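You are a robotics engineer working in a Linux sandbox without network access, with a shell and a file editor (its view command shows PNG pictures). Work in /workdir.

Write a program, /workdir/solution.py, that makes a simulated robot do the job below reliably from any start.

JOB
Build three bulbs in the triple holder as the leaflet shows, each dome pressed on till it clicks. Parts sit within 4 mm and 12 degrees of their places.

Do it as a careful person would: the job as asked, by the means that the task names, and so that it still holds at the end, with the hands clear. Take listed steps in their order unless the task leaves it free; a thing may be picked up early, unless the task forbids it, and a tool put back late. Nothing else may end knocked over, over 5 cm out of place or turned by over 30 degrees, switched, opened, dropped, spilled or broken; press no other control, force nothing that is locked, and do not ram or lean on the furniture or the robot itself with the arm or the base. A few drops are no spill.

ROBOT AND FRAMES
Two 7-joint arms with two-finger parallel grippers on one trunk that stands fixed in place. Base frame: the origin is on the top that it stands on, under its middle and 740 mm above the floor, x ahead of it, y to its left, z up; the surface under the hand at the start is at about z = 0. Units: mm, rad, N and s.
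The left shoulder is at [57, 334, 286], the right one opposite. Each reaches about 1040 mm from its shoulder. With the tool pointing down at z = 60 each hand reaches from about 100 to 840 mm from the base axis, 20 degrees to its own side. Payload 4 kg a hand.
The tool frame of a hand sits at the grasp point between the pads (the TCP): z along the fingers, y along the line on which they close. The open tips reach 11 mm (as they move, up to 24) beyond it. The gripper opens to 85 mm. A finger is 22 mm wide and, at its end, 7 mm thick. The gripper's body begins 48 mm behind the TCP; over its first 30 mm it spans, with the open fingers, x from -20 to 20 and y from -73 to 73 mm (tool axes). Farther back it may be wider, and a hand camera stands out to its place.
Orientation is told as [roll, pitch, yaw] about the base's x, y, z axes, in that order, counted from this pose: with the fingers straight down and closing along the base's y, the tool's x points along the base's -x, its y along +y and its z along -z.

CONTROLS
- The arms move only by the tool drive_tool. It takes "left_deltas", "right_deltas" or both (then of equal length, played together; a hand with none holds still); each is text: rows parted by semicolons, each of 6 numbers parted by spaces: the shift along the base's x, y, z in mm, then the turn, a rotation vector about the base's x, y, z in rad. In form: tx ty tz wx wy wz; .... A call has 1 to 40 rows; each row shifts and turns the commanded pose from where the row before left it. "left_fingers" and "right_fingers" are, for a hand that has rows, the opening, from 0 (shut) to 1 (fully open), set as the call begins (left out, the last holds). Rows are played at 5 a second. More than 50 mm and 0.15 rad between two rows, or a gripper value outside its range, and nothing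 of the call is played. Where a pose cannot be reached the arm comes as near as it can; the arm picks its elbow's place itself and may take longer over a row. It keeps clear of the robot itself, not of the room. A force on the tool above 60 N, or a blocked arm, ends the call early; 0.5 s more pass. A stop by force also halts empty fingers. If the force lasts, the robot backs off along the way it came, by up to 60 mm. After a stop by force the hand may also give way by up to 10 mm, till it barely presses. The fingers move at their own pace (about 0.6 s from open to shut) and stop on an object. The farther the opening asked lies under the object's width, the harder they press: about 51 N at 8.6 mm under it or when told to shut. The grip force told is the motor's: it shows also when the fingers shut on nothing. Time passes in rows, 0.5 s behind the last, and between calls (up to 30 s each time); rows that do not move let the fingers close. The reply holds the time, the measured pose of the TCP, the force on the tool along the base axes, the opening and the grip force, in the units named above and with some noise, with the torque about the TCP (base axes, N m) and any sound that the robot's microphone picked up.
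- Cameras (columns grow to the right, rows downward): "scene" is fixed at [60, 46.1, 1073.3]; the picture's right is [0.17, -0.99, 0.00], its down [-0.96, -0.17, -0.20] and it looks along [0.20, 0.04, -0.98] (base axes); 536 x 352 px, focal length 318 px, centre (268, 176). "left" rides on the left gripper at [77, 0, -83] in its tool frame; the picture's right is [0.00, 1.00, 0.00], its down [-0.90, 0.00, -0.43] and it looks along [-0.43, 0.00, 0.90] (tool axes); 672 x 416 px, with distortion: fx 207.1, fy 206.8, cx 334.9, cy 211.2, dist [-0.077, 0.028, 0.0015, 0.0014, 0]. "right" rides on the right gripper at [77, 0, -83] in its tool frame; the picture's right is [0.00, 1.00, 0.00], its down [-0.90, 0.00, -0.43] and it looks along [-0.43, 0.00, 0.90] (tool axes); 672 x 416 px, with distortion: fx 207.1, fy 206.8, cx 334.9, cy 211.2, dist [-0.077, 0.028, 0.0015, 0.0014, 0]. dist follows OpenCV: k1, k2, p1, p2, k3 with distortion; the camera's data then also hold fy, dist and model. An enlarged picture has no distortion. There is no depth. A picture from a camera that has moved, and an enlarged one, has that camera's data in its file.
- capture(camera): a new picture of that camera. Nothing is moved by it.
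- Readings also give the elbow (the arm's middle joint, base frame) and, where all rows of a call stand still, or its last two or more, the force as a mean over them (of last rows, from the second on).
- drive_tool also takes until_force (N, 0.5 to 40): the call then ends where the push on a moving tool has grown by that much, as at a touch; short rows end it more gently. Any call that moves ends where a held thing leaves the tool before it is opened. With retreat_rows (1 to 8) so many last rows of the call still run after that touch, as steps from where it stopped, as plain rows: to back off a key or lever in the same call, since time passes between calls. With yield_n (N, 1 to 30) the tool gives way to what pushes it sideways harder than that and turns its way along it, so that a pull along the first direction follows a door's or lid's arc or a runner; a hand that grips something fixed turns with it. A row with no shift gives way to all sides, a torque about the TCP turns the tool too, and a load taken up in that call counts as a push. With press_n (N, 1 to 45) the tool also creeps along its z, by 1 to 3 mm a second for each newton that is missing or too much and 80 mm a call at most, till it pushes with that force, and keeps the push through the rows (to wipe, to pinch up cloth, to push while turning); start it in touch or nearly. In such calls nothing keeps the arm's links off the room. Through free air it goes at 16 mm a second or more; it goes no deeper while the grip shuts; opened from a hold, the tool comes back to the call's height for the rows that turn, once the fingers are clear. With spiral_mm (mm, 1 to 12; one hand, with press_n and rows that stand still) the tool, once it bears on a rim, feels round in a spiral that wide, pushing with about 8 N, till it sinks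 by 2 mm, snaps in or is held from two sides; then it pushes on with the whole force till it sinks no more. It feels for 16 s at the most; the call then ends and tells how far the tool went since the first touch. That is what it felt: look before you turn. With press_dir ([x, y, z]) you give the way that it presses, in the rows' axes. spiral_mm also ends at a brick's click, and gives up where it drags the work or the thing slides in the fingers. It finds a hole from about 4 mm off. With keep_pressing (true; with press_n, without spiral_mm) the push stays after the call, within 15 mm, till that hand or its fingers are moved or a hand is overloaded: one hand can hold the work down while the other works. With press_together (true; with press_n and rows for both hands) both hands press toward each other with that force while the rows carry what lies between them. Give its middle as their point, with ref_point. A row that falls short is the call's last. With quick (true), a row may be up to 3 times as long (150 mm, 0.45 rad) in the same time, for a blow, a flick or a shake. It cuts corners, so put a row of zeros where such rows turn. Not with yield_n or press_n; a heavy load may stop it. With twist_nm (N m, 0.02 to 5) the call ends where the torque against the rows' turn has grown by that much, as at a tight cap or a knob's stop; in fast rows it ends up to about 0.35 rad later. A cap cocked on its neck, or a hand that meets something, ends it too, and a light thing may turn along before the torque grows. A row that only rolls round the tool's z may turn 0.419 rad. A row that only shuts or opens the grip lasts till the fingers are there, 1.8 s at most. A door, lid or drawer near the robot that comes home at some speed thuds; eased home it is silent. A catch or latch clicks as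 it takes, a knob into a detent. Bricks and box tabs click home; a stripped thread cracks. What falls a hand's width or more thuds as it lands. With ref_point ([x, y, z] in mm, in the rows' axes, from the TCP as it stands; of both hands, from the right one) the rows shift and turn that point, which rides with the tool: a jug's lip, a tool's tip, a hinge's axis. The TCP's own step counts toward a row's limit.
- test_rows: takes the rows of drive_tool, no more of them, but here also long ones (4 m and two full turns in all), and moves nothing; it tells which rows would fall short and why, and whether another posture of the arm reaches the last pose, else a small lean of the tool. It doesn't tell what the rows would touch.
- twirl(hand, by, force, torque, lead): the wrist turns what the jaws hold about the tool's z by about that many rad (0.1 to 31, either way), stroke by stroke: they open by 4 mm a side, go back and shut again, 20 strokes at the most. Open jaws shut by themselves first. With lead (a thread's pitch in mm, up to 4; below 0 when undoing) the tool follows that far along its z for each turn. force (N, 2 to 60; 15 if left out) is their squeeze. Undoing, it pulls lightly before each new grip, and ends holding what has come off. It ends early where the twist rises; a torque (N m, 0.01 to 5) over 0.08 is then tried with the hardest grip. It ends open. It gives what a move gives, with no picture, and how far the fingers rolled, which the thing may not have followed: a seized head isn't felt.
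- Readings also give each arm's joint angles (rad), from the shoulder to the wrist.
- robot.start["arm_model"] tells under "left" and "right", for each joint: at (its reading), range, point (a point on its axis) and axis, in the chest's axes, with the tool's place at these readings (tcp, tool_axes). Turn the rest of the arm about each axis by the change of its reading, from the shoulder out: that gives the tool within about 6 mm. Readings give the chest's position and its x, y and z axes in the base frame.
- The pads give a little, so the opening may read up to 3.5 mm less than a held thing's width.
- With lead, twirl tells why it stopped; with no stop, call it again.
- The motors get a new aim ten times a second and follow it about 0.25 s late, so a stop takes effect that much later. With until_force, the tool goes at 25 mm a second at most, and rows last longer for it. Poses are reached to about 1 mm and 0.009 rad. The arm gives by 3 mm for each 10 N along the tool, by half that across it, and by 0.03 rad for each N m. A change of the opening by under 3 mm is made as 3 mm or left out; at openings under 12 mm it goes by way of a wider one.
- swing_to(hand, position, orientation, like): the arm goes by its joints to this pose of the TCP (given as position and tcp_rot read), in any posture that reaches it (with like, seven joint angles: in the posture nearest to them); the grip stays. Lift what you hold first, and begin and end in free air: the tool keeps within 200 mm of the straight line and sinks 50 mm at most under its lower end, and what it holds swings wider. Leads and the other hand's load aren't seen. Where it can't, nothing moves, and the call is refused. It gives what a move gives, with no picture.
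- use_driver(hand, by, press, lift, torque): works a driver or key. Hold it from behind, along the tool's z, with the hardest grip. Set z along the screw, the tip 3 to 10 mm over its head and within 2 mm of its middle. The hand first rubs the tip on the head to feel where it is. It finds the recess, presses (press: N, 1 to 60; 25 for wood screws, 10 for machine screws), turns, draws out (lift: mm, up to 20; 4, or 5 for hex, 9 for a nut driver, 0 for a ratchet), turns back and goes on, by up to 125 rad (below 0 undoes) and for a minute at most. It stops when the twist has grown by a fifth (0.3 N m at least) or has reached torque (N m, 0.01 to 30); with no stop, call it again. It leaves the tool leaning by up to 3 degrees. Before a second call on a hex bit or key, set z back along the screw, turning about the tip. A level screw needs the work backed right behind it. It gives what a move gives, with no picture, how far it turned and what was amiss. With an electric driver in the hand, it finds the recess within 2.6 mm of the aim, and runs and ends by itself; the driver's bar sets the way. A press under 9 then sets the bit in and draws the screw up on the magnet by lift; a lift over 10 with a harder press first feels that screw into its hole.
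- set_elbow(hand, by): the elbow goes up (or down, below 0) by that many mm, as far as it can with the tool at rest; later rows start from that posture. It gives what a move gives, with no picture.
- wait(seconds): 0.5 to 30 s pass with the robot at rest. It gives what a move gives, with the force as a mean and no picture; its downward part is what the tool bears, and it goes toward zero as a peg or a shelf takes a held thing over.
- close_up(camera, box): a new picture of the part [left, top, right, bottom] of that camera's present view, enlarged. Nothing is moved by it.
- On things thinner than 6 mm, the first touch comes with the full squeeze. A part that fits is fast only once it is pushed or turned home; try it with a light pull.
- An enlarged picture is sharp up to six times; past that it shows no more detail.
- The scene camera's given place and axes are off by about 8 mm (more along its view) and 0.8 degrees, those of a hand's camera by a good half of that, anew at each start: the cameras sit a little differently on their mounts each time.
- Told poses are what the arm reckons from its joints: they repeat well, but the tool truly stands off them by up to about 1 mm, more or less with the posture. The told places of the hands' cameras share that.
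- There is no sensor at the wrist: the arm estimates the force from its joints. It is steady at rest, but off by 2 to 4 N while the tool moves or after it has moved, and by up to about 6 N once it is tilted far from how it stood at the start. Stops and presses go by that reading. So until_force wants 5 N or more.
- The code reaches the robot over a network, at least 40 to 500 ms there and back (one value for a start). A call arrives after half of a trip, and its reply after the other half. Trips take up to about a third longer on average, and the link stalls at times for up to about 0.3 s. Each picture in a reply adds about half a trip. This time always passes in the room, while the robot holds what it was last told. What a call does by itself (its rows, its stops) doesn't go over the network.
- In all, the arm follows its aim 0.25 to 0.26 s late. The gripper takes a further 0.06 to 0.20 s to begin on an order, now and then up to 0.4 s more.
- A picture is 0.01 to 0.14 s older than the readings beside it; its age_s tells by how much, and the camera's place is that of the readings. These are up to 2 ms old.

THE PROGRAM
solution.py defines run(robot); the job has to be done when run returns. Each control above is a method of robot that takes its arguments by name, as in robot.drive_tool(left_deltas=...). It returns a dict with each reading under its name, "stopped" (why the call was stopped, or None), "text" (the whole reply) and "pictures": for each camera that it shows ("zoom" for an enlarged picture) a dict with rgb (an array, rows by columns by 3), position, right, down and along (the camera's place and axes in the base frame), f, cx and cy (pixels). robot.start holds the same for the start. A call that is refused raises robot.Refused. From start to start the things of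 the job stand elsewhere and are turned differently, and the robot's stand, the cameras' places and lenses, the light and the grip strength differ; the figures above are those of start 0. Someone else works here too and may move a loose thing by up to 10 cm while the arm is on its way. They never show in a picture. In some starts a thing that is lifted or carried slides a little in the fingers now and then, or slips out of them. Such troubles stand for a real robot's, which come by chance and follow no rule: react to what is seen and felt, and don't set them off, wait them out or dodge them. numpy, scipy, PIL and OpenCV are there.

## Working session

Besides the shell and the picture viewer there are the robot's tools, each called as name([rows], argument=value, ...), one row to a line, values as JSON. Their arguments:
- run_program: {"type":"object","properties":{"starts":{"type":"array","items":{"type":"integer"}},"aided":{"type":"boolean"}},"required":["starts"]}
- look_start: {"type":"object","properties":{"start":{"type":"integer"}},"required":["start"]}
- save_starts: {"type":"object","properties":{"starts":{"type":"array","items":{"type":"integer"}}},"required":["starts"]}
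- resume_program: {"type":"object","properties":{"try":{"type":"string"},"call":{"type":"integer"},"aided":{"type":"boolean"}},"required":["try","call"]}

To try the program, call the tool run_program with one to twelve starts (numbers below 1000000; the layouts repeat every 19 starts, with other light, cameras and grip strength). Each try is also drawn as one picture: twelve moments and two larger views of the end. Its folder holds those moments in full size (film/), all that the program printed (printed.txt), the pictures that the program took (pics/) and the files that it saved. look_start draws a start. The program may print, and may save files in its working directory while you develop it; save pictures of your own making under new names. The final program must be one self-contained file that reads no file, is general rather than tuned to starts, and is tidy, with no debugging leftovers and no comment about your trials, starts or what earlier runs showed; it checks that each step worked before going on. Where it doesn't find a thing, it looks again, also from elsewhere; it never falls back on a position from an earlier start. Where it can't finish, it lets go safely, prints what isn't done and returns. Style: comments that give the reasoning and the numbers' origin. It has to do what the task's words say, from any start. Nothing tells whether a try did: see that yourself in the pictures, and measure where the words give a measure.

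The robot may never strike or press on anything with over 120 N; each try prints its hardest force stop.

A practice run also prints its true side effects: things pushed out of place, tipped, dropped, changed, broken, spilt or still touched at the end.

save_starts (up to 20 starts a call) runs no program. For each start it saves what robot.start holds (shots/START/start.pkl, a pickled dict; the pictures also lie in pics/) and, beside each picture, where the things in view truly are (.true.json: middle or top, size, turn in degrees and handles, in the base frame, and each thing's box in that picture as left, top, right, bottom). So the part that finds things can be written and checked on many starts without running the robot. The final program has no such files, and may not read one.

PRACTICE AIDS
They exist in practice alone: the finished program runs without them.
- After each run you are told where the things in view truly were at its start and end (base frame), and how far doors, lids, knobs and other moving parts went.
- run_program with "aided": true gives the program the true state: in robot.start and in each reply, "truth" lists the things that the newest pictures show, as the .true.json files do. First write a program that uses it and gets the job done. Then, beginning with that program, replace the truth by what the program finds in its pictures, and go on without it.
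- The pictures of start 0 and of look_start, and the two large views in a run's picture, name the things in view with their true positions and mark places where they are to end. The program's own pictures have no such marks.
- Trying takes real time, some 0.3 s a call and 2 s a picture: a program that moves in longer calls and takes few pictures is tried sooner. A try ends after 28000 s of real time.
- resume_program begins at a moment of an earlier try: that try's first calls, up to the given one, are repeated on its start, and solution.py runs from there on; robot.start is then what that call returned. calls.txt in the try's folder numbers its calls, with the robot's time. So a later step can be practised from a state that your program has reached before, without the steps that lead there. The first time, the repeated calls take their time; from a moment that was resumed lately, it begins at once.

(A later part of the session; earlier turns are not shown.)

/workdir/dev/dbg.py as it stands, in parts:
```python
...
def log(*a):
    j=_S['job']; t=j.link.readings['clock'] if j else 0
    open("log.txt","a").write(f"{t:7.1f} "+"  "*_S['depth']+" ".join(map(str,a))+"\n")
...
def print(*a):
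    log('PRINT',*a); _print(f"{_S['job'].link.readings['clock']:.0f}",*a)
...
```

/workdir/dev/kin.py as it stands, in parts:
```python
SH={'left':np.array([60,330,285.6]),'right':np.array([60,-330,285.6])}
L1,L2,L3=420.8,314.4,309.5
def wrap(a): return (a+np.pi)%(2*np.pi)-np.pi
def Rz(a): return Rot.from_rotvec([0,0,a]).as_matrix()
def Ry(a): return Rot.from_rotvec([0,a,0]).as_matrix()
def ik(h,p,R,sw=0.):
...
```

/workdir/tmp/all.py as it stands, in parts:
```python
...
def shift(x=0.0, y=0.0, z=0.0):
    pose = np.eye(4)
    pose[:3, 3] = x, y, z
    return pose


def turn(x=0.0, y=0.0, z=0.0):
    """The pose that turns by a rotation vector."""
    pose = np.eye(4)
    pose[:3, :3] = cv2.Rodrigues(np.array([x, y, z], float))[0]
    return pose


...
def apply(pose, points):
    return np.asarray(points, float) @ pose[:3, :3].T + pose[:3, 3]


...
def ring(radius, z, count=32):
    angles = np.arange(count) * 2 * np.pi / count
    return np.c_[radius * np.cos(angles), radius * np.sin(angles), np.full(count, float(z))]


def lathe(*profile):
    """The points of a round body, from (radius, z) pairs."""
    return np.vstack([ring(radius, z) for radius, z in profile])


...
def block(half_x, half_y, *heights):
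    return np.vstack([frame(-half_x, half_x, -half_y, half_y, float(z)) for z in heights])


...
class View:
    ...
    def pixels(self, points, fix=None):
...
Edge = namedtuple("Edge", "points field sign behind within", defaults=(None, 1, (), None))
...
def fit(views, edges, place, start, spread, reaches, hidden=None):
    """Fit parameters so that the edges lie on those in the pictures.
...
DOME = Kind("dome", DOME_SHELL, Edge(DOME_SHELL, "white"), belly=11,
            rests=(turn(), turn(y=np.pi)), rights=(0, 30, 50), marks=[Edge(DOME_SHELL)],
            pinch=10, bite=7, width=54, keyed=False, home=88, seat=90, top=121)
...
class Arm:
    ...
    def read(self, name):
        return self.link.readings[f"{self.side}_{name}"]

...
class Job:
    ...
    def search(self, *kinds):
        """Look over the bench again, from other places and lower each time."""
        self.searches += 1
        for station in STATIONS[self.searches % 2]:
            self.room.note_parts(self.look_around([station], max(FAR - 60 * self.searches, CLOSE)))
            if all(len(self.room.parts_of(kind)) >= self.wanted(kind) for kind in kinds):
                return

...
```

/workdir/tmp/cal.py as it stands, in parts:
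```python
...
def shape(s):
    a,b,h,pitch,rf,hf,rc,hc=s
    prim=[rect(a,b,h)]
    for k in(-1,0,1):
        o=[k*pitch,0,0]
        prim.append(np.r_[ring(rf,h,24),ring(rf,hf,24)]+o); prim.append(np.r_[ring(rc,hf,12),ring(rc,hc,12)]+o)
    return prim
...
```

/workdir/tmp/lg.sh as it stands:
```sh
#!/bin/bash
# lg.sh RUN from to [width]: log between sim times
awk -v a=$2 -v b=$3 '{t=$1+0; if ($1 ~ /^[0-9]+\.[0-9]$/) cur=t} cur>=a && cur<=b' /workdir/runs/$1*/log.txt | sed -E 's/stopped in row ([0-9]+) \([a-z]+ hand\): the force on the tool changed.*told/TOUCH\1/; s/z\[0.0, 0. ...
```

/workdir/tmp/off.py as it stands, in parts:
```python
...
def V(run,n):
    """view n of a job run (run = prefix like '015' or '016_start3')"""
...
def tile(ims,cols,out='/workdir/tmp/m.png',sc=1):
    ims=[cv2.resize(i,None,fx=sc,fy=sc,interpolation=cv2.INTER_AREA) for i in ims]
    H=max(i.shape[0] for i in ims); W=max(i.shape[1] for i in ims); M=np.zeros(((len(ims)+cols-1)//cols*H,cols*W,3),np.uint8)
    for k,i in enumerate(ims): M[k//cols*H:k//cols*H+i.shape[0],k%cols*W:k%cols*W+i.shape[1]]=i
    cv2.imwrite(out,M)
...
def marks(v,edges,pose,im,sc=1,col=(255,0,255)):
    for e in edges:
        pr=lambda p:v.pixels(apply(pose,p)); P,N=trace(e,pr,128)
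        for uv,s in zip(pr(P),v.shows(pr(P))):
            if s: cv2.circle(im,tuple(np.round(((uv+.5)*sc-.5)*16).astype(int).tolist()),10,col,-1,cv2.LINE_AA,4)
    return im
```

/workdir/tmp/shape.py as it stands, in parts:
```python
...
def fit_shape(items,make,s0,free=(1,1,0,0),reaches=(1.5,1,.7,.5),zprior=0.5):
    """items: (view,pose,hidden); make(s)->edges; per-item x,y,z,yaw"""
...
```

```bash
cd /workdir && tmp/lg.sh 018_start34 262 335 150 | grep -v "^                    <"; for r in runs/01[78]*; do echo $r $(grep -o "q3 [-0-9.]*" $r/log.txt | tail -n +7 | awk '{v=$2<0?-$2:$2; if(v>1.3)a++; if(v>1.0)b++; n++} END{print n,b+0,a+0}') $(grep -c set_e $r/log.txt); done
```

```text
  262.9   . drive r 12  [274.5, -350.1, 247.8] F [0.6, -0.2, -2.1] g 29.0 q3 -0.723 ez 699   
  265.9   . drive r 12  [140.9, -237.0, 85.8] F [2.0, 1.1, -1.4] g 29.0 q3 -1.031 ez 555   
  265.9   take <driver [ 146.9 -268.1   32. ] yaw 12 zz 1.00 s0.85 t1.48 o1> Pick(right h102 l-38 w16.0)
  265.9     V34 right f 1197
  268.3     . drive r 8 {'until_force': 12} [145.7, -257.7, 54.6] F [2.5, 1.3, -2.0] g 29.0 q3 -0.953 ez 529   
  269.9     . drive r 3 {'fingers': 0.0} [145.8, -257.7, 54.7] F [2.5, 1.3, -2.4] g 16.1 q3 -0.955 ez 530   
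  271.1     . drive r 3  [145.5, -258.0, 80.4] F [1.3, 0.8, -2.3] g 16.1 q3 -1.023 ez 556   
  271.1   -> (right, None)  cpu1.2
  271.1 set_down right
  274.1   . drive r 4  [132.4, -190.7, 170.0] F [1.7, 0.6, -1.3] g 16.1 q3 -1.213 ez 604   
  276.5   . set_e r 1 {'by': 74.47} [132.6, -191.0, 169.9] F [2.0, -0.5, -2.1] g 16.1 q3 -0.365 ez 675   
  279.1   . drive r 10  [359.4, 56.7, 169.2] F [0.2, -0.1, -3.9] g 16.1 q3 -0.185 ez 516   
  280.5   . drive r 4  [359.4, -22.0, 66.7] F [1.0, 0.9, -2.5] g 16.1 q3 -0.176 ez 522   
  283.4   . drive r 11 {'until_force': 6} [360.3, -21.2, 54.8] F [1.4, 1.9, -1.1] g 16.1 q3 -0.175 ez 514 stopped in row 11 (right hand): the force on
  285.2   . drive r 3 {'fingers': 0.34} [360.3, -21.2, 54.7] F [1.6, 2.0, -1.6] g 28.7 q3 -0.175 ez 514   
  286.8   . drive r 5  [360.2, 2.8, 87.2] F [1.1, 0.9, -1.8] g 28.7 q3 -0.182 ez 519   
  286.8 next_pair driver
  286.8   -> (<driver [  60.2 -255.4   32. ] yaw 33 zz 1.00 s0.54 t0.73 o1>, 1)
  286.8 inspect <driver [  60.2 -255.4   32. ] yaw 33 zz 1.00 s0.54 t0.73 o1>
  286.8   face [60.197, -255.438, 32.0] 215.00
  289.9     . drive r 11  [287.5, -298.3, 248.4] F [0.5, 0.3, -1.6] g 28.7 q3 0.136 ez 707   
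  292.8     . drive r 11  [215.0, -598.4, 410.5] F [0.4, 0.2, 0.6] g 28.7 q3 1.152 ez 705   
  295.3     . drive l 9  [436.8, 329.3, 400.7] F [0.1, 0.2, -1.5] g 66.8 q3 1.752 ez 682   
  296.9     . set_e l 1 {'by': 19.4} [436.6, 329.1, 401.0] F [-0.6, 0.2, -0.9] g 66.8 q3 2.133 ez 698   
  300.1     . drive l 10  [389.3, 42.6, 393.0] F [-1.1, 1.3, -0.7] g 66.8 q3 1.538 ez 618   REACH
  300.9     . drive l 1  [388.7, 41.5, 393.9] F [-1.2, 0.8, -1.6] g 66.8 q3 1.585 ez 625   REACH
  301.7     . drive l 1  [388.0, 39.2, 394.5] F [-1.2, 0.9, -2.1] g 66.8 q3 1.58 ez 625   REACH
  302.5     . drive l 1  [388.2, 38.7, 394.2] F [-1.2, 0.6, -2.4] g 66.8 q3 1.581 ez 625   REACH
  302.5     !! the left arm fell 27 mm short
  302.5   !! the left arm fell 27 mm short
  302.5 PRINT Trying again: the left arm fell 27 mm short.
  302.5 recover
  302.5   face [388.2, 38.7, 0.0] 300
  304.6     . drive l 6  [320.9, 78.0, 217.2] F [-1.4, -0.3, 0.4] g 66.8 q3 1.648 ez 626   
  306.3     . set_e l 1 {'by': 69.48} [321.5, 77.5, 217.5] F [-2.6, 0.2, -0.1] g 66.8 q3 2.098 ez 681   
  306.3     -> left
  306.3   V35 left f 207
  306.3   note_parts (V35)
  306.3     -> None 
  306.3 next_pair driver
  306.3   -> (<driver [ 124.6 -446.4   32. ] yaw 0 zz 1.00 s0.60 t0.38 o1>, 0)
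  306.3 inspect <driver [ 124.6 -446.4   32. ] yaw 0 zz 1.00 s0.60 t0.38 o1>
  306.3   face [124.622, -446.393, 32.0] 215.00
  309.5     . drive l 9  [453.8, 260.6, 410.0] F [-2.3, -0.8, -0.9] g 66.8 q3 2.026 ez 687   
  316.1     . swing l 1  [454.6, 260.4, 409.9] F [-2.4, 0.0, 0.4] g 66.8 q3 0.021 ez 697   
  319.6     . drive l 10  [279.5, 548.5, 409.8] F [-1.1, -1.1, -0.9] g 66.8 q3 0.476 ez 706   
  322.1     . drive r 9  [207.5, -522.3, 305.8] F [0.8, -0.5, 0.8] g 28.7 q3 0.689 ez 697   
  324.4     . drive r 9  [201.6, -446.4, 202.1] F [0.1, -0.6, -0.6] g 28.7 q3 0.367 ez 700   
  324.4     -> right
  324.4   V36 right f 646
  324.4   V37 right f 207
  324.4   note_parts (V36, V37)
  324.4     -> None 
  324.4   -> <driver [ 123.3 -440.9   32. ] yaw 7 zz 1.00 s0.85 t1.43 o1>
  324.4 fetch <driver [ 123.3 -440.9   32. ] yaw 7 zz 1.00 s0.85 t1.43 o1> 0
  329.7   . drive r 14  [125.9, -461.0, 91.4] F [0.4, -0.7, 1.9] g 28.7 q3 0.438 ez 672   
  329.7   take <driver [ 123.3 -440.9   32. ] yaw 7 zz 1.00 s0.85 t1.43 o1> Pick(right h277 l-22 w16.0)
  329.7     V38 right f 1231
  332.3     . drive r 9 {'until_force': 12} [124.1, -444.4, 54.8] F [-1.6, -1.9, 1.1] g 28.7 q3 0.353 ez 649   
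  333.9     . drive r 3 {'fingers': 0.0} [124.2, -444.6, 54.9] F [-1.7, -2.0, 1.0] g 16.1 q3 0.353 ez 649   
runs/017_start0 326 1 0 2
runs/017_start3 375 7 1 5
runs/017_start6 285 31 25 8
runs/018_start27 213 4 0 2
runs/018_start34 340 21 11 7
runs/018_start36 256 22 16 6
```

```bash
cd /workdir && cat > tmp/t8.py <<'E'
import numpy as np
from scipy.spatial.transform import Rotation as Rot
exec(open('/workdir/dev/kin.py').read().split('def swing')[0])
def fk(q):
    A=Rz(-q[0])@Ry(q[1])@Rz(q[2]); e=SH['left']+L1*A[:,2]; B=A@Ry(q[3]); w=e+L2*B[:,2]
    R=B@Rz(q[4])@Ry(q[5])@Rz(q[6])@Rz(np.pi); return w+L3*R[:,2],R,e
for r in (200,250,300,350,400,500,600,680):
  row=[]
  for z in (130,250,410):
    p=SH['left']*[1,1,0]+[r,0,z]; R=np.diag([1.,-1,-1])
    q0=ik('left',p,R,1e-6)
    if q0 is None: continue
    def canon(q):
        if abs(q[2])>np.pi/2 and q0n: q=q.copy(); q[0]=wrap(q[0]+np.pi); q[1]*=-1; q[2]=wrap(q[2]+np.pi)
        return q
    q0n=abs(q0[2])>1.5
    q0=canon(q0)
    out=[]
    for want in (0.7,1.2):
        for sw in np.arange(0.002,1.5,0.004):
            q=canon(ik('left',p,R,sw))
            if abs(q[2])>want: break
        m=fk((q+q0)/2); out.append(f"{(m[0]-p).round(0)} sag{fk(q0)[2][2]-fk(q)[2][2]:.0f}")
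    print(r,z,'lift',q0[1].round(2),*out)
E
python tmp/t8.py
```

```text
200 130 lift 0.08 [-1.  0. -1.] sag1 [-7.  1. -6.] sag5
200 250 lift -0.2 [-2.  0.  5.] sag9 [-46.   5.  46.] sag169
200 410 lift -0.27 [-22.  -0.  16.] sag44 [-54.   1.  30.] sag106
250 130 lift 0.18 [-4.  0. -3.] sag4 [-18.   1. -13.] sag22
250 250 lift -0.07 [0. 0. 2.] sag1 [-4.  2. 21.] sag21
250 410 lift -0.15 [-4. -0.  5.] sag5 [-68.   3.  49.] sag122
300 130 lift 0.27 [-6. -0. -5.] sag8 [-28.  -2. -19.] sag40
300 250 lift 0.05 [-0.  0. -1.] sag0 [-2.  0. -7.] sag3
300 410 lift -0.03 [-0. -0.  1.] sag0 [-4. -1.  8.] sag3
350 130 lift 0.36 [-8. -1. -7.] sag12 [-34.  -5. -25.] sag58
350 250 lift 0.16 [-1. -0. -4.] sag3 [ -7.  -1. -17.] sag18
350 410 lift 0.09 [ 1. -0. -2.] sag1 [  2.  -2. -10.] sag6
400 130 lift 0.45 [-10.  -1.  -9.] sag17 [-39.  -8. -30.] sag73
400 250 lift 0.27 [-3. -1. -6.] sag8 [-12.  -4. -24.] sag35
400 410 lift 0.21 [ 0. -1. -5.] sag4 [  0.  -5. -18.] sag19
500 130 lift 0.63 [-12.  -3. -12.] sag26 [-41. -15. -37.] sag93
500 250 lift 0.5 [ -5.  -2. -10.] sag17 [-19. -10. -32.] sag63
500 410 lift 0.47 [-1. -2. -7.] sag12 [ -5.  -9. -22.] sag40
600 130 lift 0.84 [-11.  -4. -13.] sag29 [-35. -18. -37.] sag93
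600 250 lift 0.75 [ -6.  -3. -11.] sag21 [-19. -13. -30.] sag67
680 130 lift 1.07 [ -8.  -3. -10.] sag22 [-22. -14. -26.] sag64
680 250 lift 1.12 [-2. -1. -2.] sag6 [-4. -3. -6.] sag16
```

```bash
cd /workdir && cat tmp/t2h.py | head -30; cat > tmp/t9.py <<'E'
exec(open('/workdir/tmp/off.py').read())
import re
def held_views(kind):
    out=[]
    for R in sorted(glob.glob('/workdir/runs/01[78]*')+glob.glob('/workdir/runs/0[2-9]*')):
        if not os.path.exists(R+'/log.txt'): continue
        for l in open(R+'/log.txt'):
            m=re.search(r'measure_held V(\d+) <'+kind,l)
            if m: out.append((os.path.basename(R),int(m[1])))
    return out
def free(v,held,spread=(3,1,3,0.002),start=(0,0,0,0)):
    pinch = shift(*apply(held.pose, [0, 0, held.kind.pinch]))
    moved=lambda x: shift(*x[:3]) @ pinch @ turn(y=x[3]) @ np.linalg.inv(pinch) @ held.pose
    squeeze = np.diag([1, v.arm.gap / DOME.width if held.kind is DOME else 1, 1, 1])
    x,s=fit([v], held.kind.marks, lambda x: (v.tool @ squeeze @ moved(x), None), start, spread, (3,2,1,0.6,0.6))
    return x,s,v.tool@squeeze@moved(x)
if __name__=='__main__':
  for kind in sys.argv[1:]:
    ims=[]
    for run,n in held_views(kind):
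        v=V(run,n); h=v.arm.held
        x,s,W=free(v,h); x2,s2,_=free(v,h,(1,1,.1,.002)); x3,s3,_=free(v,h,(3,1,3,.1))
        print(run,n,v.arm.side[0],round(v.picture['f']),'free',x[:3],round(s,2),'| tight',x2[:2],round(s2,2),'| tilt',x3,round(s3,2))
        sc=6 if kind=='driver' else 3.5
        im=cv2.resize(v.picture['rgb'],None,fx=sc,fy=sc,interpolation=cv2.INTER_CUBIC)[...,::-1].copy(); marks(v,h.kind.marks,W,im,sc)
        c=(v.pixels(apply(W,[0,0,h.kind.body[:,2].mean()]))*sc).astype(int); im=cv2.copyMakeBorder(im,300,300,300,300,0)
        ims.append(im[c[1]+300-200:c[1]+300+200,c[0]+300-(150 if kind=='driver' else 230):c[0]+300+(150 if kind=='driver' else 230)])
    tile(ims[:15],5 if kind=='driver' else 4,sc=1 if kind=='driver' else .85,out=f'/workdir/tmp/m_{kind[:3]}.png')
E
python tmp/t9.py diode driver housing dome
```

```text
exec(open('/workdir/tmp/off.py').read()); exec(open('/workdir/tmp/shape.py').read())
import re
def views_of(run,what,kind):
    L=open(f'/workdir/runs/{run}/log.txt').read().split('\n'); out=[]
    for i,l in enumerate(L):
        if f' {what} ' in l and f'<{kind}' in l:
            m=re.search(r' V(\d+)',l)
            if not m:
                for l2 in L[i+1:i+30]:
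                    m=re.search(r' V(\d+) ',l2)
                    if m: break
            out.append(int(m.group(1)))
    return out
items=[];tags=[]
for run in ('017_start0','017_start3','017_start6'):
    for what in('take','inspect','measure_held'):
        ns=views_of(run,what,'dome'); ns=ns if len(ns)<5 else [ns[0],ns[1],ns[-1]]
        for n in ns:
            v=V(run,n)
            if what=='measure_held': pose=v.tool@v.arm.held.pose
            else:
                ps=[p for p in v.room.parts if p.kind is DOME]; c=v.hit((336,208),11); p=min(ps,key=lambda p:apart(p.middle,c)); pose,_=refine(v,DOME,p.pose,v.robot)
            items.append((v,pose,v.robot)); tags.append((run,what,n))
017_start0 43 r 406 free [-1.21 -0.54  2.1 ] 0.98 | tight [ 0.47 -0.29] 0.79 | tilt [-2.2  -0.55  2.92  0.11] 1.0
017_start0 47 r 414 free [-1.33 -1.06  1.71] 0.99 | tight [-0.06 -1.12] 0.91 | tilt [-2.05 -1.15  2.27  0.08] 0.96
017_start0 51 r 406 free [-1.2  -0.51  1.43] 0.97 | tight [ 0.   -0.38] 0.8 | tilt [-2.33 -0.52  2.39  0.11] 0.97
017_start3 51 r 416 free [-0.14 -0.68  1.38] 0.99 | tight [ 0.79 -0.74] 0.96 | tilt [-0.06 -0.68  1.36 -0.01] 1.0
017_start3 55 r 408 free [-0.71 -0.24  1.99] 0.89 | tight [ 0.74 -0.24] 0.84 | tilt [-0.61 -0.25  1.95 -0.01] 0.87
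017_start3 61 l 409 free [-0.6   0.44  1.03] 0.95 | tight [0.06 0.52] 0.92 | tilt [-1.74  0.44  2.15  0.09] 0.92
017_start6 43 r 414 free [-0.8  -1.4   1.68] 0.96 | tight [ 0.51 -1.52] 0.88 | tilt [-1.47 -1.4   2.25  0.07] 0.94
017_start6 47 l 416 free [-0.44 -0.12  1.08] 0.86 | tight [ 0.4  -0.08] 0.91 | tilt [-2.35 -0.16  2.69  0.14] 0.95
017_start6 51 r 406 free [-0.96 -0.97  1.66] 0.99 | tight [ 0.37 -1.05] 0.91 | tilt [-1.56 -0.98  2.09  0.08] 0.98
018_start27 56 r 409 free [-0.9   0.01  1.41] 0.95 | tight [0.17 0.17] 0.83 | tilt [-1.91  0.01  2.29  0.12] 0.94
018_start27 61 r 412 free [-1.04 -0.18  2.22] 1.0 | tight [0.76 0.21] 0.69 | tilt [-0.96 -0.16  2.21 -0.01] 0.98
018_start36 58 r 407 free [-1.93  1.54  0.91] 0.99 | tight [-1.36  1.6 ] 0.97 | tilt [-2.66  1.51  1.63  0.08] 0.89
017_start0 31 l 430 free [ 0.91 -0.09 -1.12] 0.52 | tight [ 0.28 -0.05] 0.55 | tilt [ 0.63 -0.09 -0.67  0.  ] 0.54
017_start0 35 r 428 free [0.6  0.01 0.46] 0.58 | tight [0.87 0.02] 0.57 | tilt [ 0.86  0.01  0.18 -0.01] 0.58
017_start0 39 r 426 free [ 1.08 -1.41 -0.03] 0.65 | tight [ 1.04 -1.41] 0.65 | tilt [ 1.62 -1.44 -0.62 -0.01] 0.67
017_start3 36 l 423 free [ 0.6  -0.23  0.01] 0.53 | tight [ 0.59 -0.23] 0.53 | tilt [ 0.41 -0.23  0.27  0.  ] 0.53
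017_start3 43 l 425 free [ 0.31  0.05 -0.17] 0.51 | tight [0.2  0.05] 0.5 | tilt [0.15 0.05 0.05 0.  ] 0.5
017_start3 47 r 427 free [ 1.71 -0.45 -0.47] 0.55 | tight [ 1.42 -0.45] 0.56 | tilt [ 1.85 -0.46 -0.65 -0.  ] 0.55
017_start6 31 r 427 free [ 0.64 -1.71  0.62] 0.72 | tight [ 1.01 -1.74] 0.72 | tilt [-0.44 -1.65  1.92  0.02] 0.69
017_start6 35 r 428 free [ 0.77 -1.78  0.59] 0.71 | tight [ 1.1  -1.81] 0.69 | tilt [ 0.14 -1.76  1.29  0.01] 0.71
017_start6 39 r 430 free [ 1.73 -0.73 -0.74] 0.55 | tight [ 1.24 -0.73] 0.56 | tilt [ 1.14 -0.72 -0.01  0.01] 0.55
018_start27 38 r 423 free [-0.38  1.26 -0.31] 0.64 | tight [-0.56  1.24] 0.63 | tilt [ 0.02  1.29 -0.83 -0.01] 0.64
018_start27 46 l 423 free [-2.5   0.94  3.05] 0.53 | tight [-0.57  0.81] 0.49 | tilt [-1.35  0.86  1.49 -0.02] 0.53
018_start27 51 l 423 free [-1.67  0.1   2.48] 0.52 | tight [-0.18 -0.03] 0.52 | tilt [-1.21  0.07  1.88 -0.01] 0.52
018_start34 42 r 425 free [ 1.64  1.12 -1.88] 0.61 | tight [0.55 1.17] 0.59 | tilt [ 1.75  1.11 -2.04 -0.  ] 0.63
018_start34 47 l 430 free [-0.83  0.68  0.83] 0.53 | tight [-0.35  0.69] 0.53 | tilt [-0.52  0.68  0.39 -0.  ] 0.54
018_start36 43 l 423 free [ 0.72 -0.06 -1.18] 0.56 | tight [0.05 0.  ] 0.58 | tilt [ 0.28 -0.04 -0.58  0.01] 0.56
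018_start36 48 r 420 free [-2.2   0.68  0.11] 0.62 | tight [-2.09  0.66] 0.61 | tilt [-1.78  0.66 -0.34 -0.01] 0.63
018_start36 53 l 423 free [ 0.53  0.45 -0.72] 0.53 | tight [0.13 0.47] 0.53 | tilt [ 0.56  0.44 -0.77 -0.  ] 0.54
017_start0 19 l 347 free [ 0.07  0.95 -0.08] 0.97 | tight [0.   0.96] 0.96 | tilt [ 0.05  0.93 -0.03 -0.01] 0.97
017_start0 23 l 349 free [-0.12  0.91 -0.58] 0.95 | tight [-0.44  0.93] 0.97 | tilt [-0.06  0.9  -0.63 -0.  ] 0.95
017_start0 27 l 349 free [-0.22  0.38 -0.37] 0.96 | tight [-0.43  0.4 ] 0.98 | tilt [-0.16  0.37 -0.42 -0.01] 0.93
017_start3 19 l 352 free [-0.26  0.59 -0.16] 0.92 | tight [-0.36  0.59] 0.94 | tilt [-0.21  0.59 -0.22 -0.01] 0.93
017_start3 23 l 357 free [ 0.34  0.8  -0.3 ] 0.87 | tight [0.13 0.8 ] 0.94 | tilt [ 0.4   0.8  -0.31 -0.01] 0.85
017_start3 32 r 352 free [-0.71 -0.79  0.28] 0.9 | tight [-0.53 -0.79] 0.86 | tilt [-0.65 -0.8   0.24 -0.01] 0.89
017_start6 19 l 352 free [ 1.1  -0.17 -0.36] 0.96 | tight [ 0.83 -0.2 ] 0.98 | tilt [ 1.03 -0.17 -0.26 -0.01] 0.93
017_start6 23 r 344 free [-1.03  0.44 -0.1 ] 0.78 | tight [-1.09  0.43] 0.78 | tilt [-0.91  0.53 -0.26 -0.01] 0.77
017_start6 27 l 344 free [ 0.79 -0.43 -0.43] 0.95 | tight [ 0.47 -0.45] 0.94 | tilt [ 0.91 -0.46 -0.45 -0.01] 0.95
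018_start27 20 l 349 free [ 1.12 -0.25 -0.41] 0.86 | tight [ 0.73 -0.2 ] 0.88 | tilt [ 1.22 -0.27 -0.46 -0.02] 0.93
018_start27 25 l 350 free [ 0.53 -0.37 -0.3 ] 0.92 | tight [ 0.29 -0.35] 0.91 | tilt [ 0.79 -0.42 -0.44 -0.02] 0.9
018_start27 30 l 350 free [-0.17 -0.13 -1.45] 0.82 | tight [-1.39 -0.15] 0.85 | tilt [-0.37 -0.12 -1.21 -0.02] 0.87
018_start34 20 l 350 free [-0.39  0.25 -0.24] 0.96 | tight [-0.53  0.25] 0.98 | tilt [-0.36  0.25 -0.25 -0.01] 0.93
018_start34 25 l 349 free [-0.03  0.59  0.26] 0.95 | tight [0.13 0.6 ] 0.94 | tilt [ 0.01  0.6   0.23 -0.01] 0.94
018_start34 30 r 352 free [-1.04  0.69 -0.53] 0.93 | tight [-1.42  0.7 ] 0.95 | tilt [-1.26  0.69 -0.29 -0.01] 0.94
018_start36 20 l 350 free [-0.14 -0.3  -0.96] 0.92 | tight [-0.74 -0.25] 0.98 | tilt [-0.38 -0.29 -0.73 -0.01] 0.9
018_start36 25 l 347 free [ 0.6   0.32 -2.56] 0.88 | tight [-1.03  0.43] 0.5 | tilt [ 0.28  0.32 -2.27 -0.01] 0.93
018_start36 26 l 343 free [ 0.03 -0.67 -1.22] 0.94 | tight [-0.68 -0.68] 0.93 | tilt [ 0.03 -0.68 -1.22 -0.  ] 0.92
018_start36 27 l 343 free [ 0.76 -0.32 -0.77] 0.94 | tight [ 0.27 -0.37] 0.96 | tilt [ 0.71 -0.32 -0.72 -0.  ] 0.94
018_start36 35 l 349 free [ 1.08 -1.06 -1.18] 0.87 | tight [ 0.34 -1.  ] 0.91 | tilt [ 0.78 -1.01 -0.91 -0.01] 0.93
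017_start0 55 r 346 free [ 0.09 -0.32 -0.66] 1.0 | tight [-0.29 -0.37] 1.0 | tilt [ 0.2  -0.32 -0.85  0.03] 1.0
017_start0 59 l 349 free [-0.09  1.   -0.41] 1.0 | tight [-0.34  0.99] 1.0 | tilt [-0.08  0.99 -0.45  0.01] 1.0
017_start0 105 l 355 free [ 1.33  1.2  -0.11] 1.0 | tight [1.25 1.2 ] 1.0 | tilt [ 1.35  1.17 -0.19  0.02] 0.98
017_start3 68 r 356 free [ 0.47 -0.45 -0.29] 1.0 | tight [ 0.3  -0.44] 1.0 | tilt [ 0.47 -0.45 -0.28 -0.  ] 1.0
017_start3 72 l 350 free [ 1.02  0.1  -0.26] 1.0 | tight [0.85 0.1 ] 1.0 | tilt [ 1.02  0.1  -0.27  0.  ] 1.0
017_start3 88 r 350 free [-0.78 -0.43  0.19] 0.98 | tight [-0.66 -0.43] 0.98 | tilt [-0.77 -0.43  0.15  0.01] 0.98
017_start6 55 l 350 free [ 0.46 -0.22 -0.49] 1.0 | tight [ 0.13 -0.23] 0.98 | tilt [ 0.52 -0.22 -0.63  0.03] 0.98
017_start6 59 l 356 free [ 1.65 -0.27 -0.45] 1.0 | tight [ 1.37 -0.27] 1.0 | tilt [ 1.66 -0.27 -0.47  0.  ] 1.0
017_start6 63 l 350 free [-0.05 -0.2   0.23] 1.0 | tight [ 0.08 -0.2 ] 0.96 | tilt [-0.06 -0.2   0.26 -0.01] 1.0
```

View /workdir/tmp/m_dio.png

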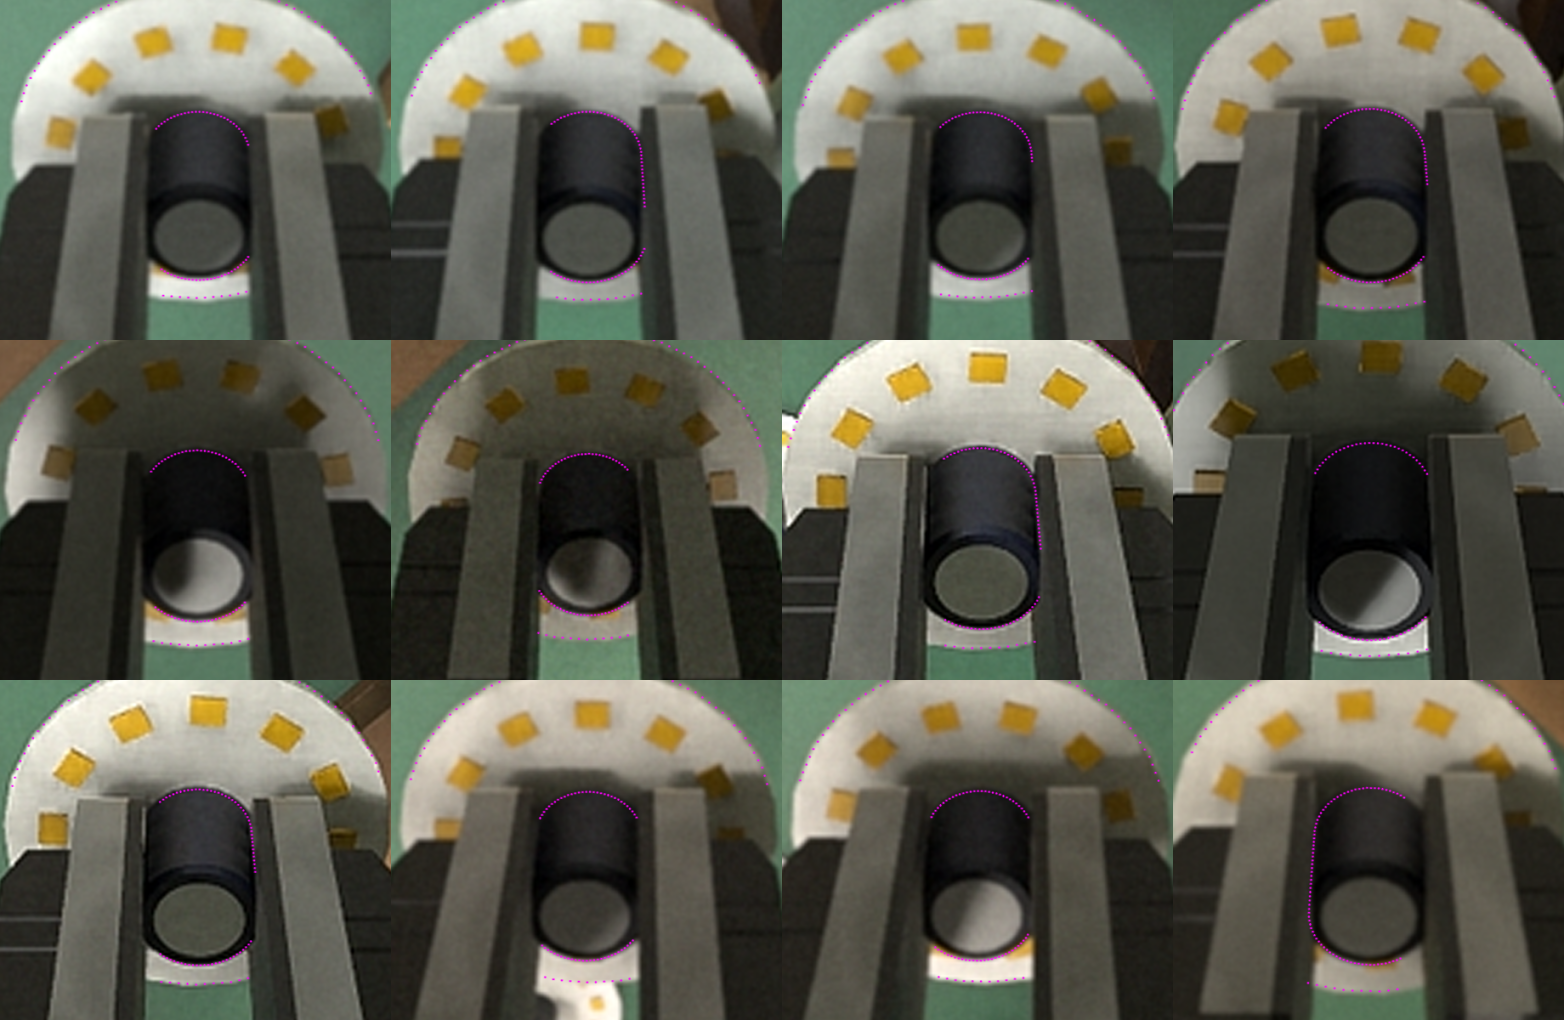

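View /workdir/tmp/m_dri.png

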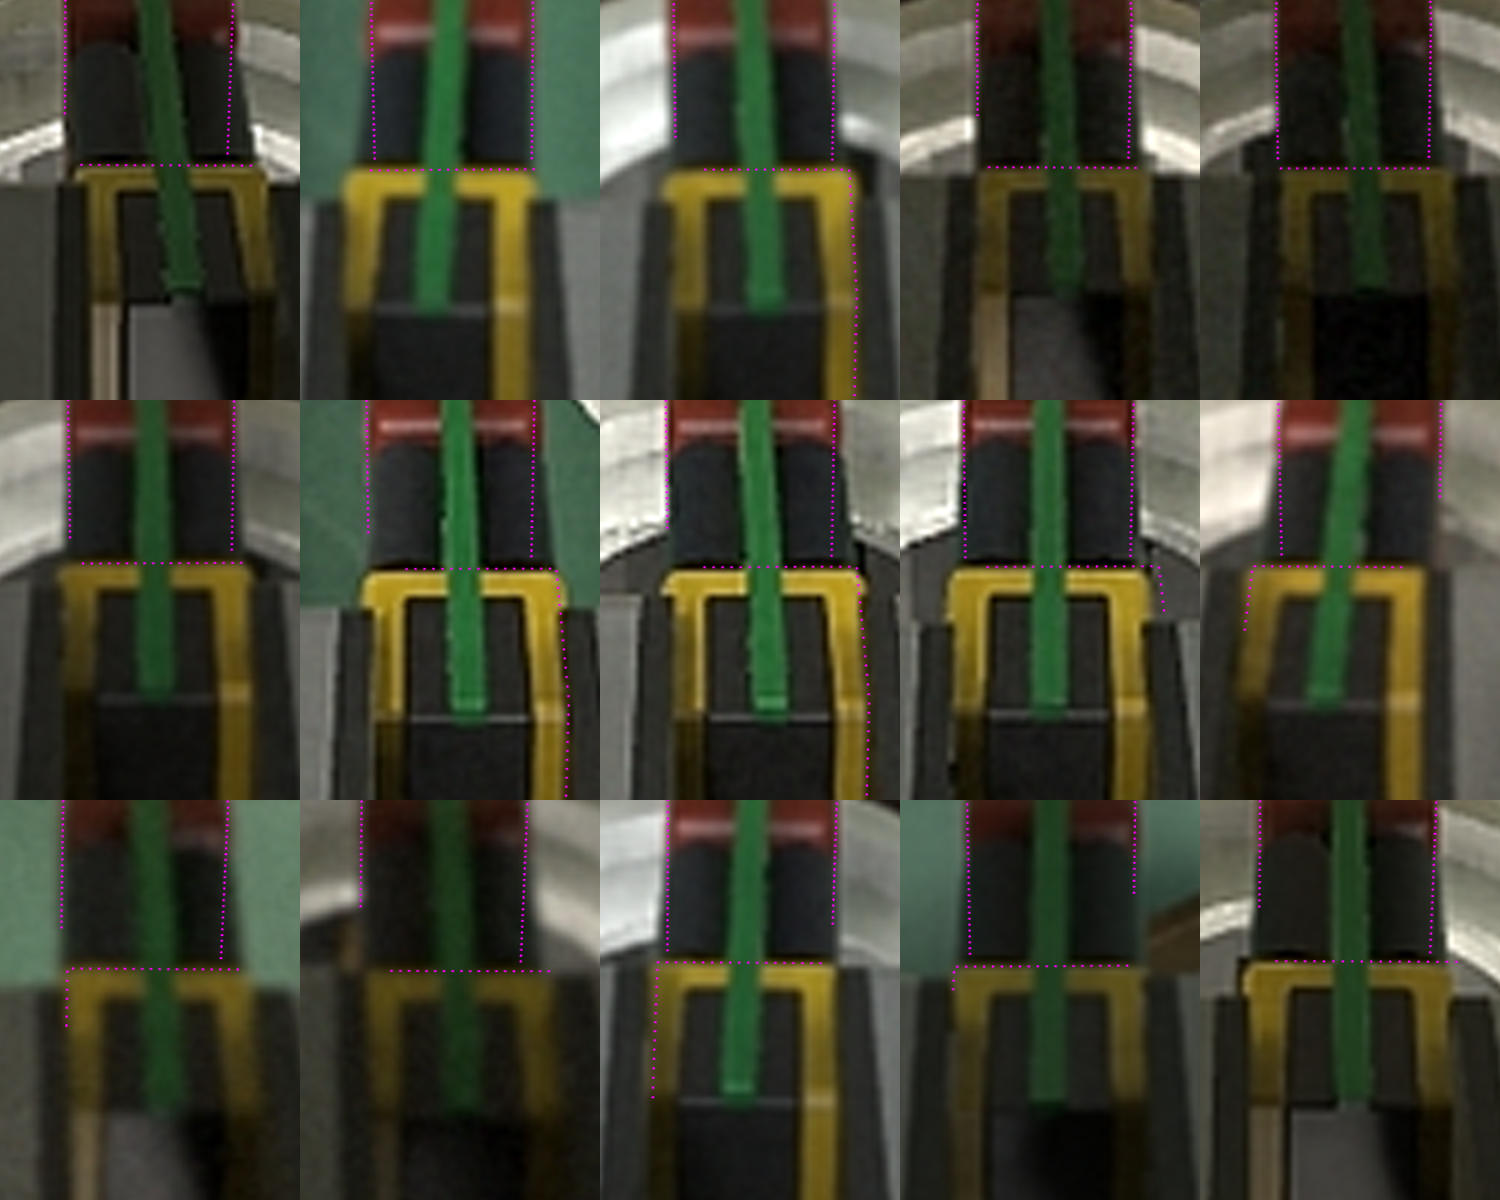

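```bash
cd /workdir && cat tmp/shape.py; cat > tmp/t10.py <<'E'
exec(open('/workdir/tmp/off.py').read())
ims=[]
for run,n in [('017_start6',35),('017_start0',35),('018_start36',48),('018_start34',42)]:
    v=V(run,n); h=v.arm.held; W=v.tool@h.pose; sc=7
    im=cv2.resize(v.picture['rgb'],None,fx=sc,fy=sc,interpolation=cv2.INTER_CUBIC)[...,::-1].copy()
    c=(v.pixels(apply(W,[0,0,22]))*sc).astype(int); im=cv2.copyMakeBorder(im,600,600,600,600,0)
    ims.append(im[c[1]+600-420:c[1]+600+480,c[0]+600-190:c[0]+600+190])
tile(ims,4)
E
python tmp/t10.py
```

```text
from scipy.optimize import least_squares
def fit_shape(items,make,s0,free=(1,1,0,0),reaches=(1.5,1,.7,.5),zprior=0.5):
    """items: (view,pose,hidden); make(s)->edges; per-item x,y,z,yaw"""
    s=np.array(s0,float); X=np.zeros((len(items),4))
    def P(k,x): v,pose,_=items[k]; return shift(*x[:3])@pose@turn(z=x[3])
    for reach in reaches:
        obs=[]
        for k,(v,pose,hid) in enumerate(items):
            pr=lambda p:v.pixels(apply(P(k,X[k]),p))
            for j,e in enumerate(make(s)):
                pts,N=trace(e,pr,96); uv=pr(pts); ok=v.shows(uv,hid)
                if ok.sum()<3: continue
                uv,N=uv[ok],N[ok]; sc=v.scale(apply(pose,pts.mean(0))); o,f=find_steps(v,e,uv,N,max(1.5,reach*sc))
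                obs.append((k,j,(uv+o[:,None]*N)[f],sc))
        def res(z):
            E=make(z[:len(s)]); Y=z[len(s):].reshape(-1,4); r=[]
            for k,j,uv,sc in obs: r.append(depth_inside(items[k][0].pixels(apply(P(k,Y[k]),E[j].points)),uv)/sc)
            return np.r_[np.concatenate(r),Y[:,2]/zprior*.3,Y[:,3]*(0.01 if free[3] else 100),(z[:len(s)]-s0)*.05]
        o=least_squares(res,np.r_[s,X.ravel()],loss='cauchy',f_scale=max(.15,reach/4),max_nfev=12); s=o.x[:len(s)]; X=o.x[len(s):].reshape(-1,4)
    print('shape',s,'mad',np.median(np.abs(o.fun)).round(3)); return s,X
```

View /workdir/tmp/m.png

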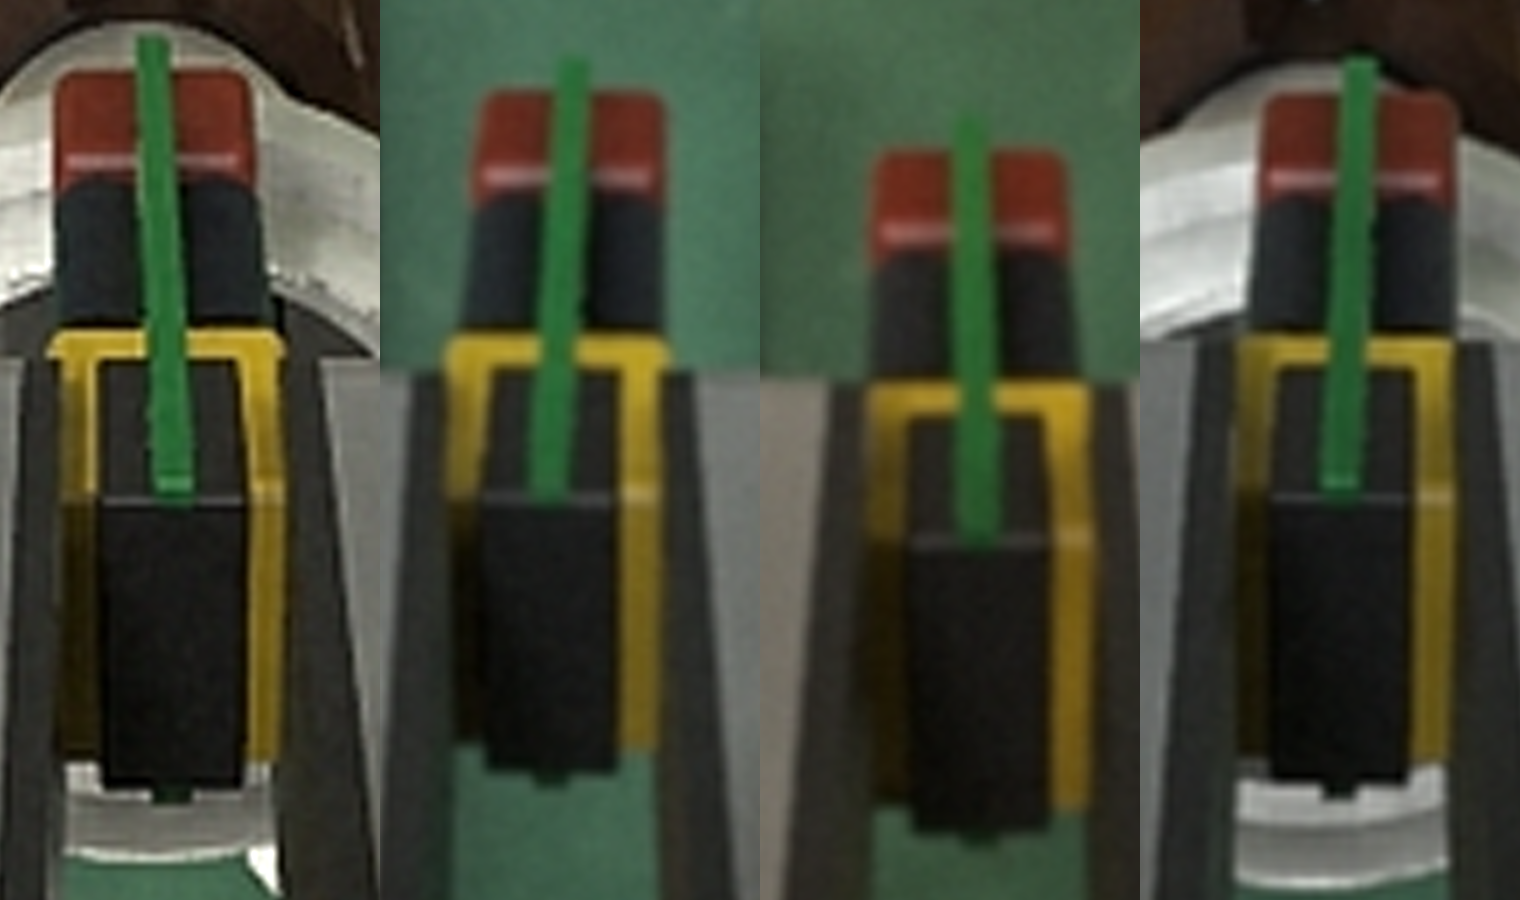

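```bash
cd /workdir && cat > tmp/t11.py <<'E'
import sys; sys.argv=sys.argv[:1]
__name__='x'
exec(open('/workdir/tmp/t9.py').read()); exec(open('/workdir/tmp/shape.py').read())
def items(kind):
    out=[]
    for run,n in held_views(kind):
        v=V(run,n); h=v.arm.held; x,s,W=free(v,h,(1,1,.1,.002)); out.append((v,W,v.robot))
    return out
it=items('diode')
def make(s):
    post=lathe((s[2],s[3]),(s[2],s[4]),(s[5],16))
    return [Edge(lathe((s[0],0),(s[0],s[1])),behind=[post]),Edge(post),Edge(ring(s[6],s[7]))]
s,X=fit_shape(it,make,[20.9,2,6,2,15.2,5.3,4.45,16],zprior=0.1); print(X[:,:3].T)
ims=[]
for (v,W,_),x in list(zip(it,X))[:4]:
    sc=5; W=shift(*x[:3])@W
    im=cv2.resize(v.picture['rgb'],None,fx=sc,fy=sc,interpolation=cv2.INTER_CUBIC)[...,::-1].copy(); marks(v,make(s),W,im,sc)
    c=(v.pixels(apply(W,[0,0,3]))*sc).astype(int); im=cv2.copyMakeBorder(im,600,600,600,600,0); ims.append(im[c[1]+600-280:c[1]+600+300,c[0]+600-190:c[0]+600+190])
it=items('driver')
def make(s):
    core=block(s[0],s[1],s[2],38); blk=block(s[3],s[4],s[5],s[6]); caps=block(4.5,5,9,27); board=block(8,1,0,36)
    return [Edge(core,behind=[board]),Edge(blk,'cheeks',behind=[core,board]),Edge(block(s[7],s[8],s[9],7),'red',behind=[caps,board])]
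def make(s):
    core=block(s[0],s[1],s[2],38); blk=block(s[3],s[4],s[5],s[6]); caps=block(4.5,5,9,27)
    return [Edge(core),Edge(blk,'cheeks',behind=[core]),Edge(block(s[7],s[8],s[9],7),'red',behind=[caps])]
s,X=fit_shape(it,make,[7.3,3,28.4,7,5,26.6,37.7,5.8,4.8,1.3],zprior=0.1); print(X[:,:3].T)
for (v,W,_),x in list(zip(it,X))[4:8]:
    sc=4.5; W=shift(*x[:3])@W
    im=cv2.resize(v.picture['rgb'],None,fx=sc,fy=sc,interpolation=cv2.INTER_CUBIC)[...,::-1].copy(); marks(v,make(s),W,im,sc)
    c=(v.pixels(apply(W,[0,0,22]))*sc).astype(int); im=cv2.copyMakeBorder(im,600,600,600,600,0); ims.append(im[c[1]+600-280:c[1]+600+300,c[0]+600-190:c[0]+600+190])
tile(ims,4)
E
python tmp/t11.py
```

```text
shape [21.36  0.25  6.03 -0.26  8.08  4.61  5.04 15.49] mad 0.091
[[-1.31 -0.66 -1.26 -0.35 -1.31 -0.91 -0.65 -0.92 -0.97 -0.79 -1.82 -0.18]
 [-0.29 -1.03 -0.48 -0.59  1.56  0.84 -1.15  1.06 -0.92 -0.27 -0.12 -0.05]
 [-0.03  0.02  0.04  0.7  -0.99  0.01  0.   -0.03  0.    0.59 -0.57  1.31]]
shape [ 7.08  2.95 25.09  8.6   4.6  27.57 34.55  9.84  4.32 15.13] mad 0.067
[[-0.89 -0.97  0.6  -0.48 -0.77 -0.02  0.43  0.52 -0.56 -0.73  0.91  0.34 -0.98  0.48  0.75  0.51  0.68]
 [ 1.06 -1.01 -1.04  1.04  1.01 -1.03 -0.56 -1.02 -1.09 -1.08  1.19  1.03 -1.07  1.    1.13 -1.13  1.08]
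 [-0.    0.    0.01  0.    0.01 -0.01  0.76  0.    0.01 -0.01 -0.   -0.   -0.    0.    0.01 -0.01 -0.  ]]
```

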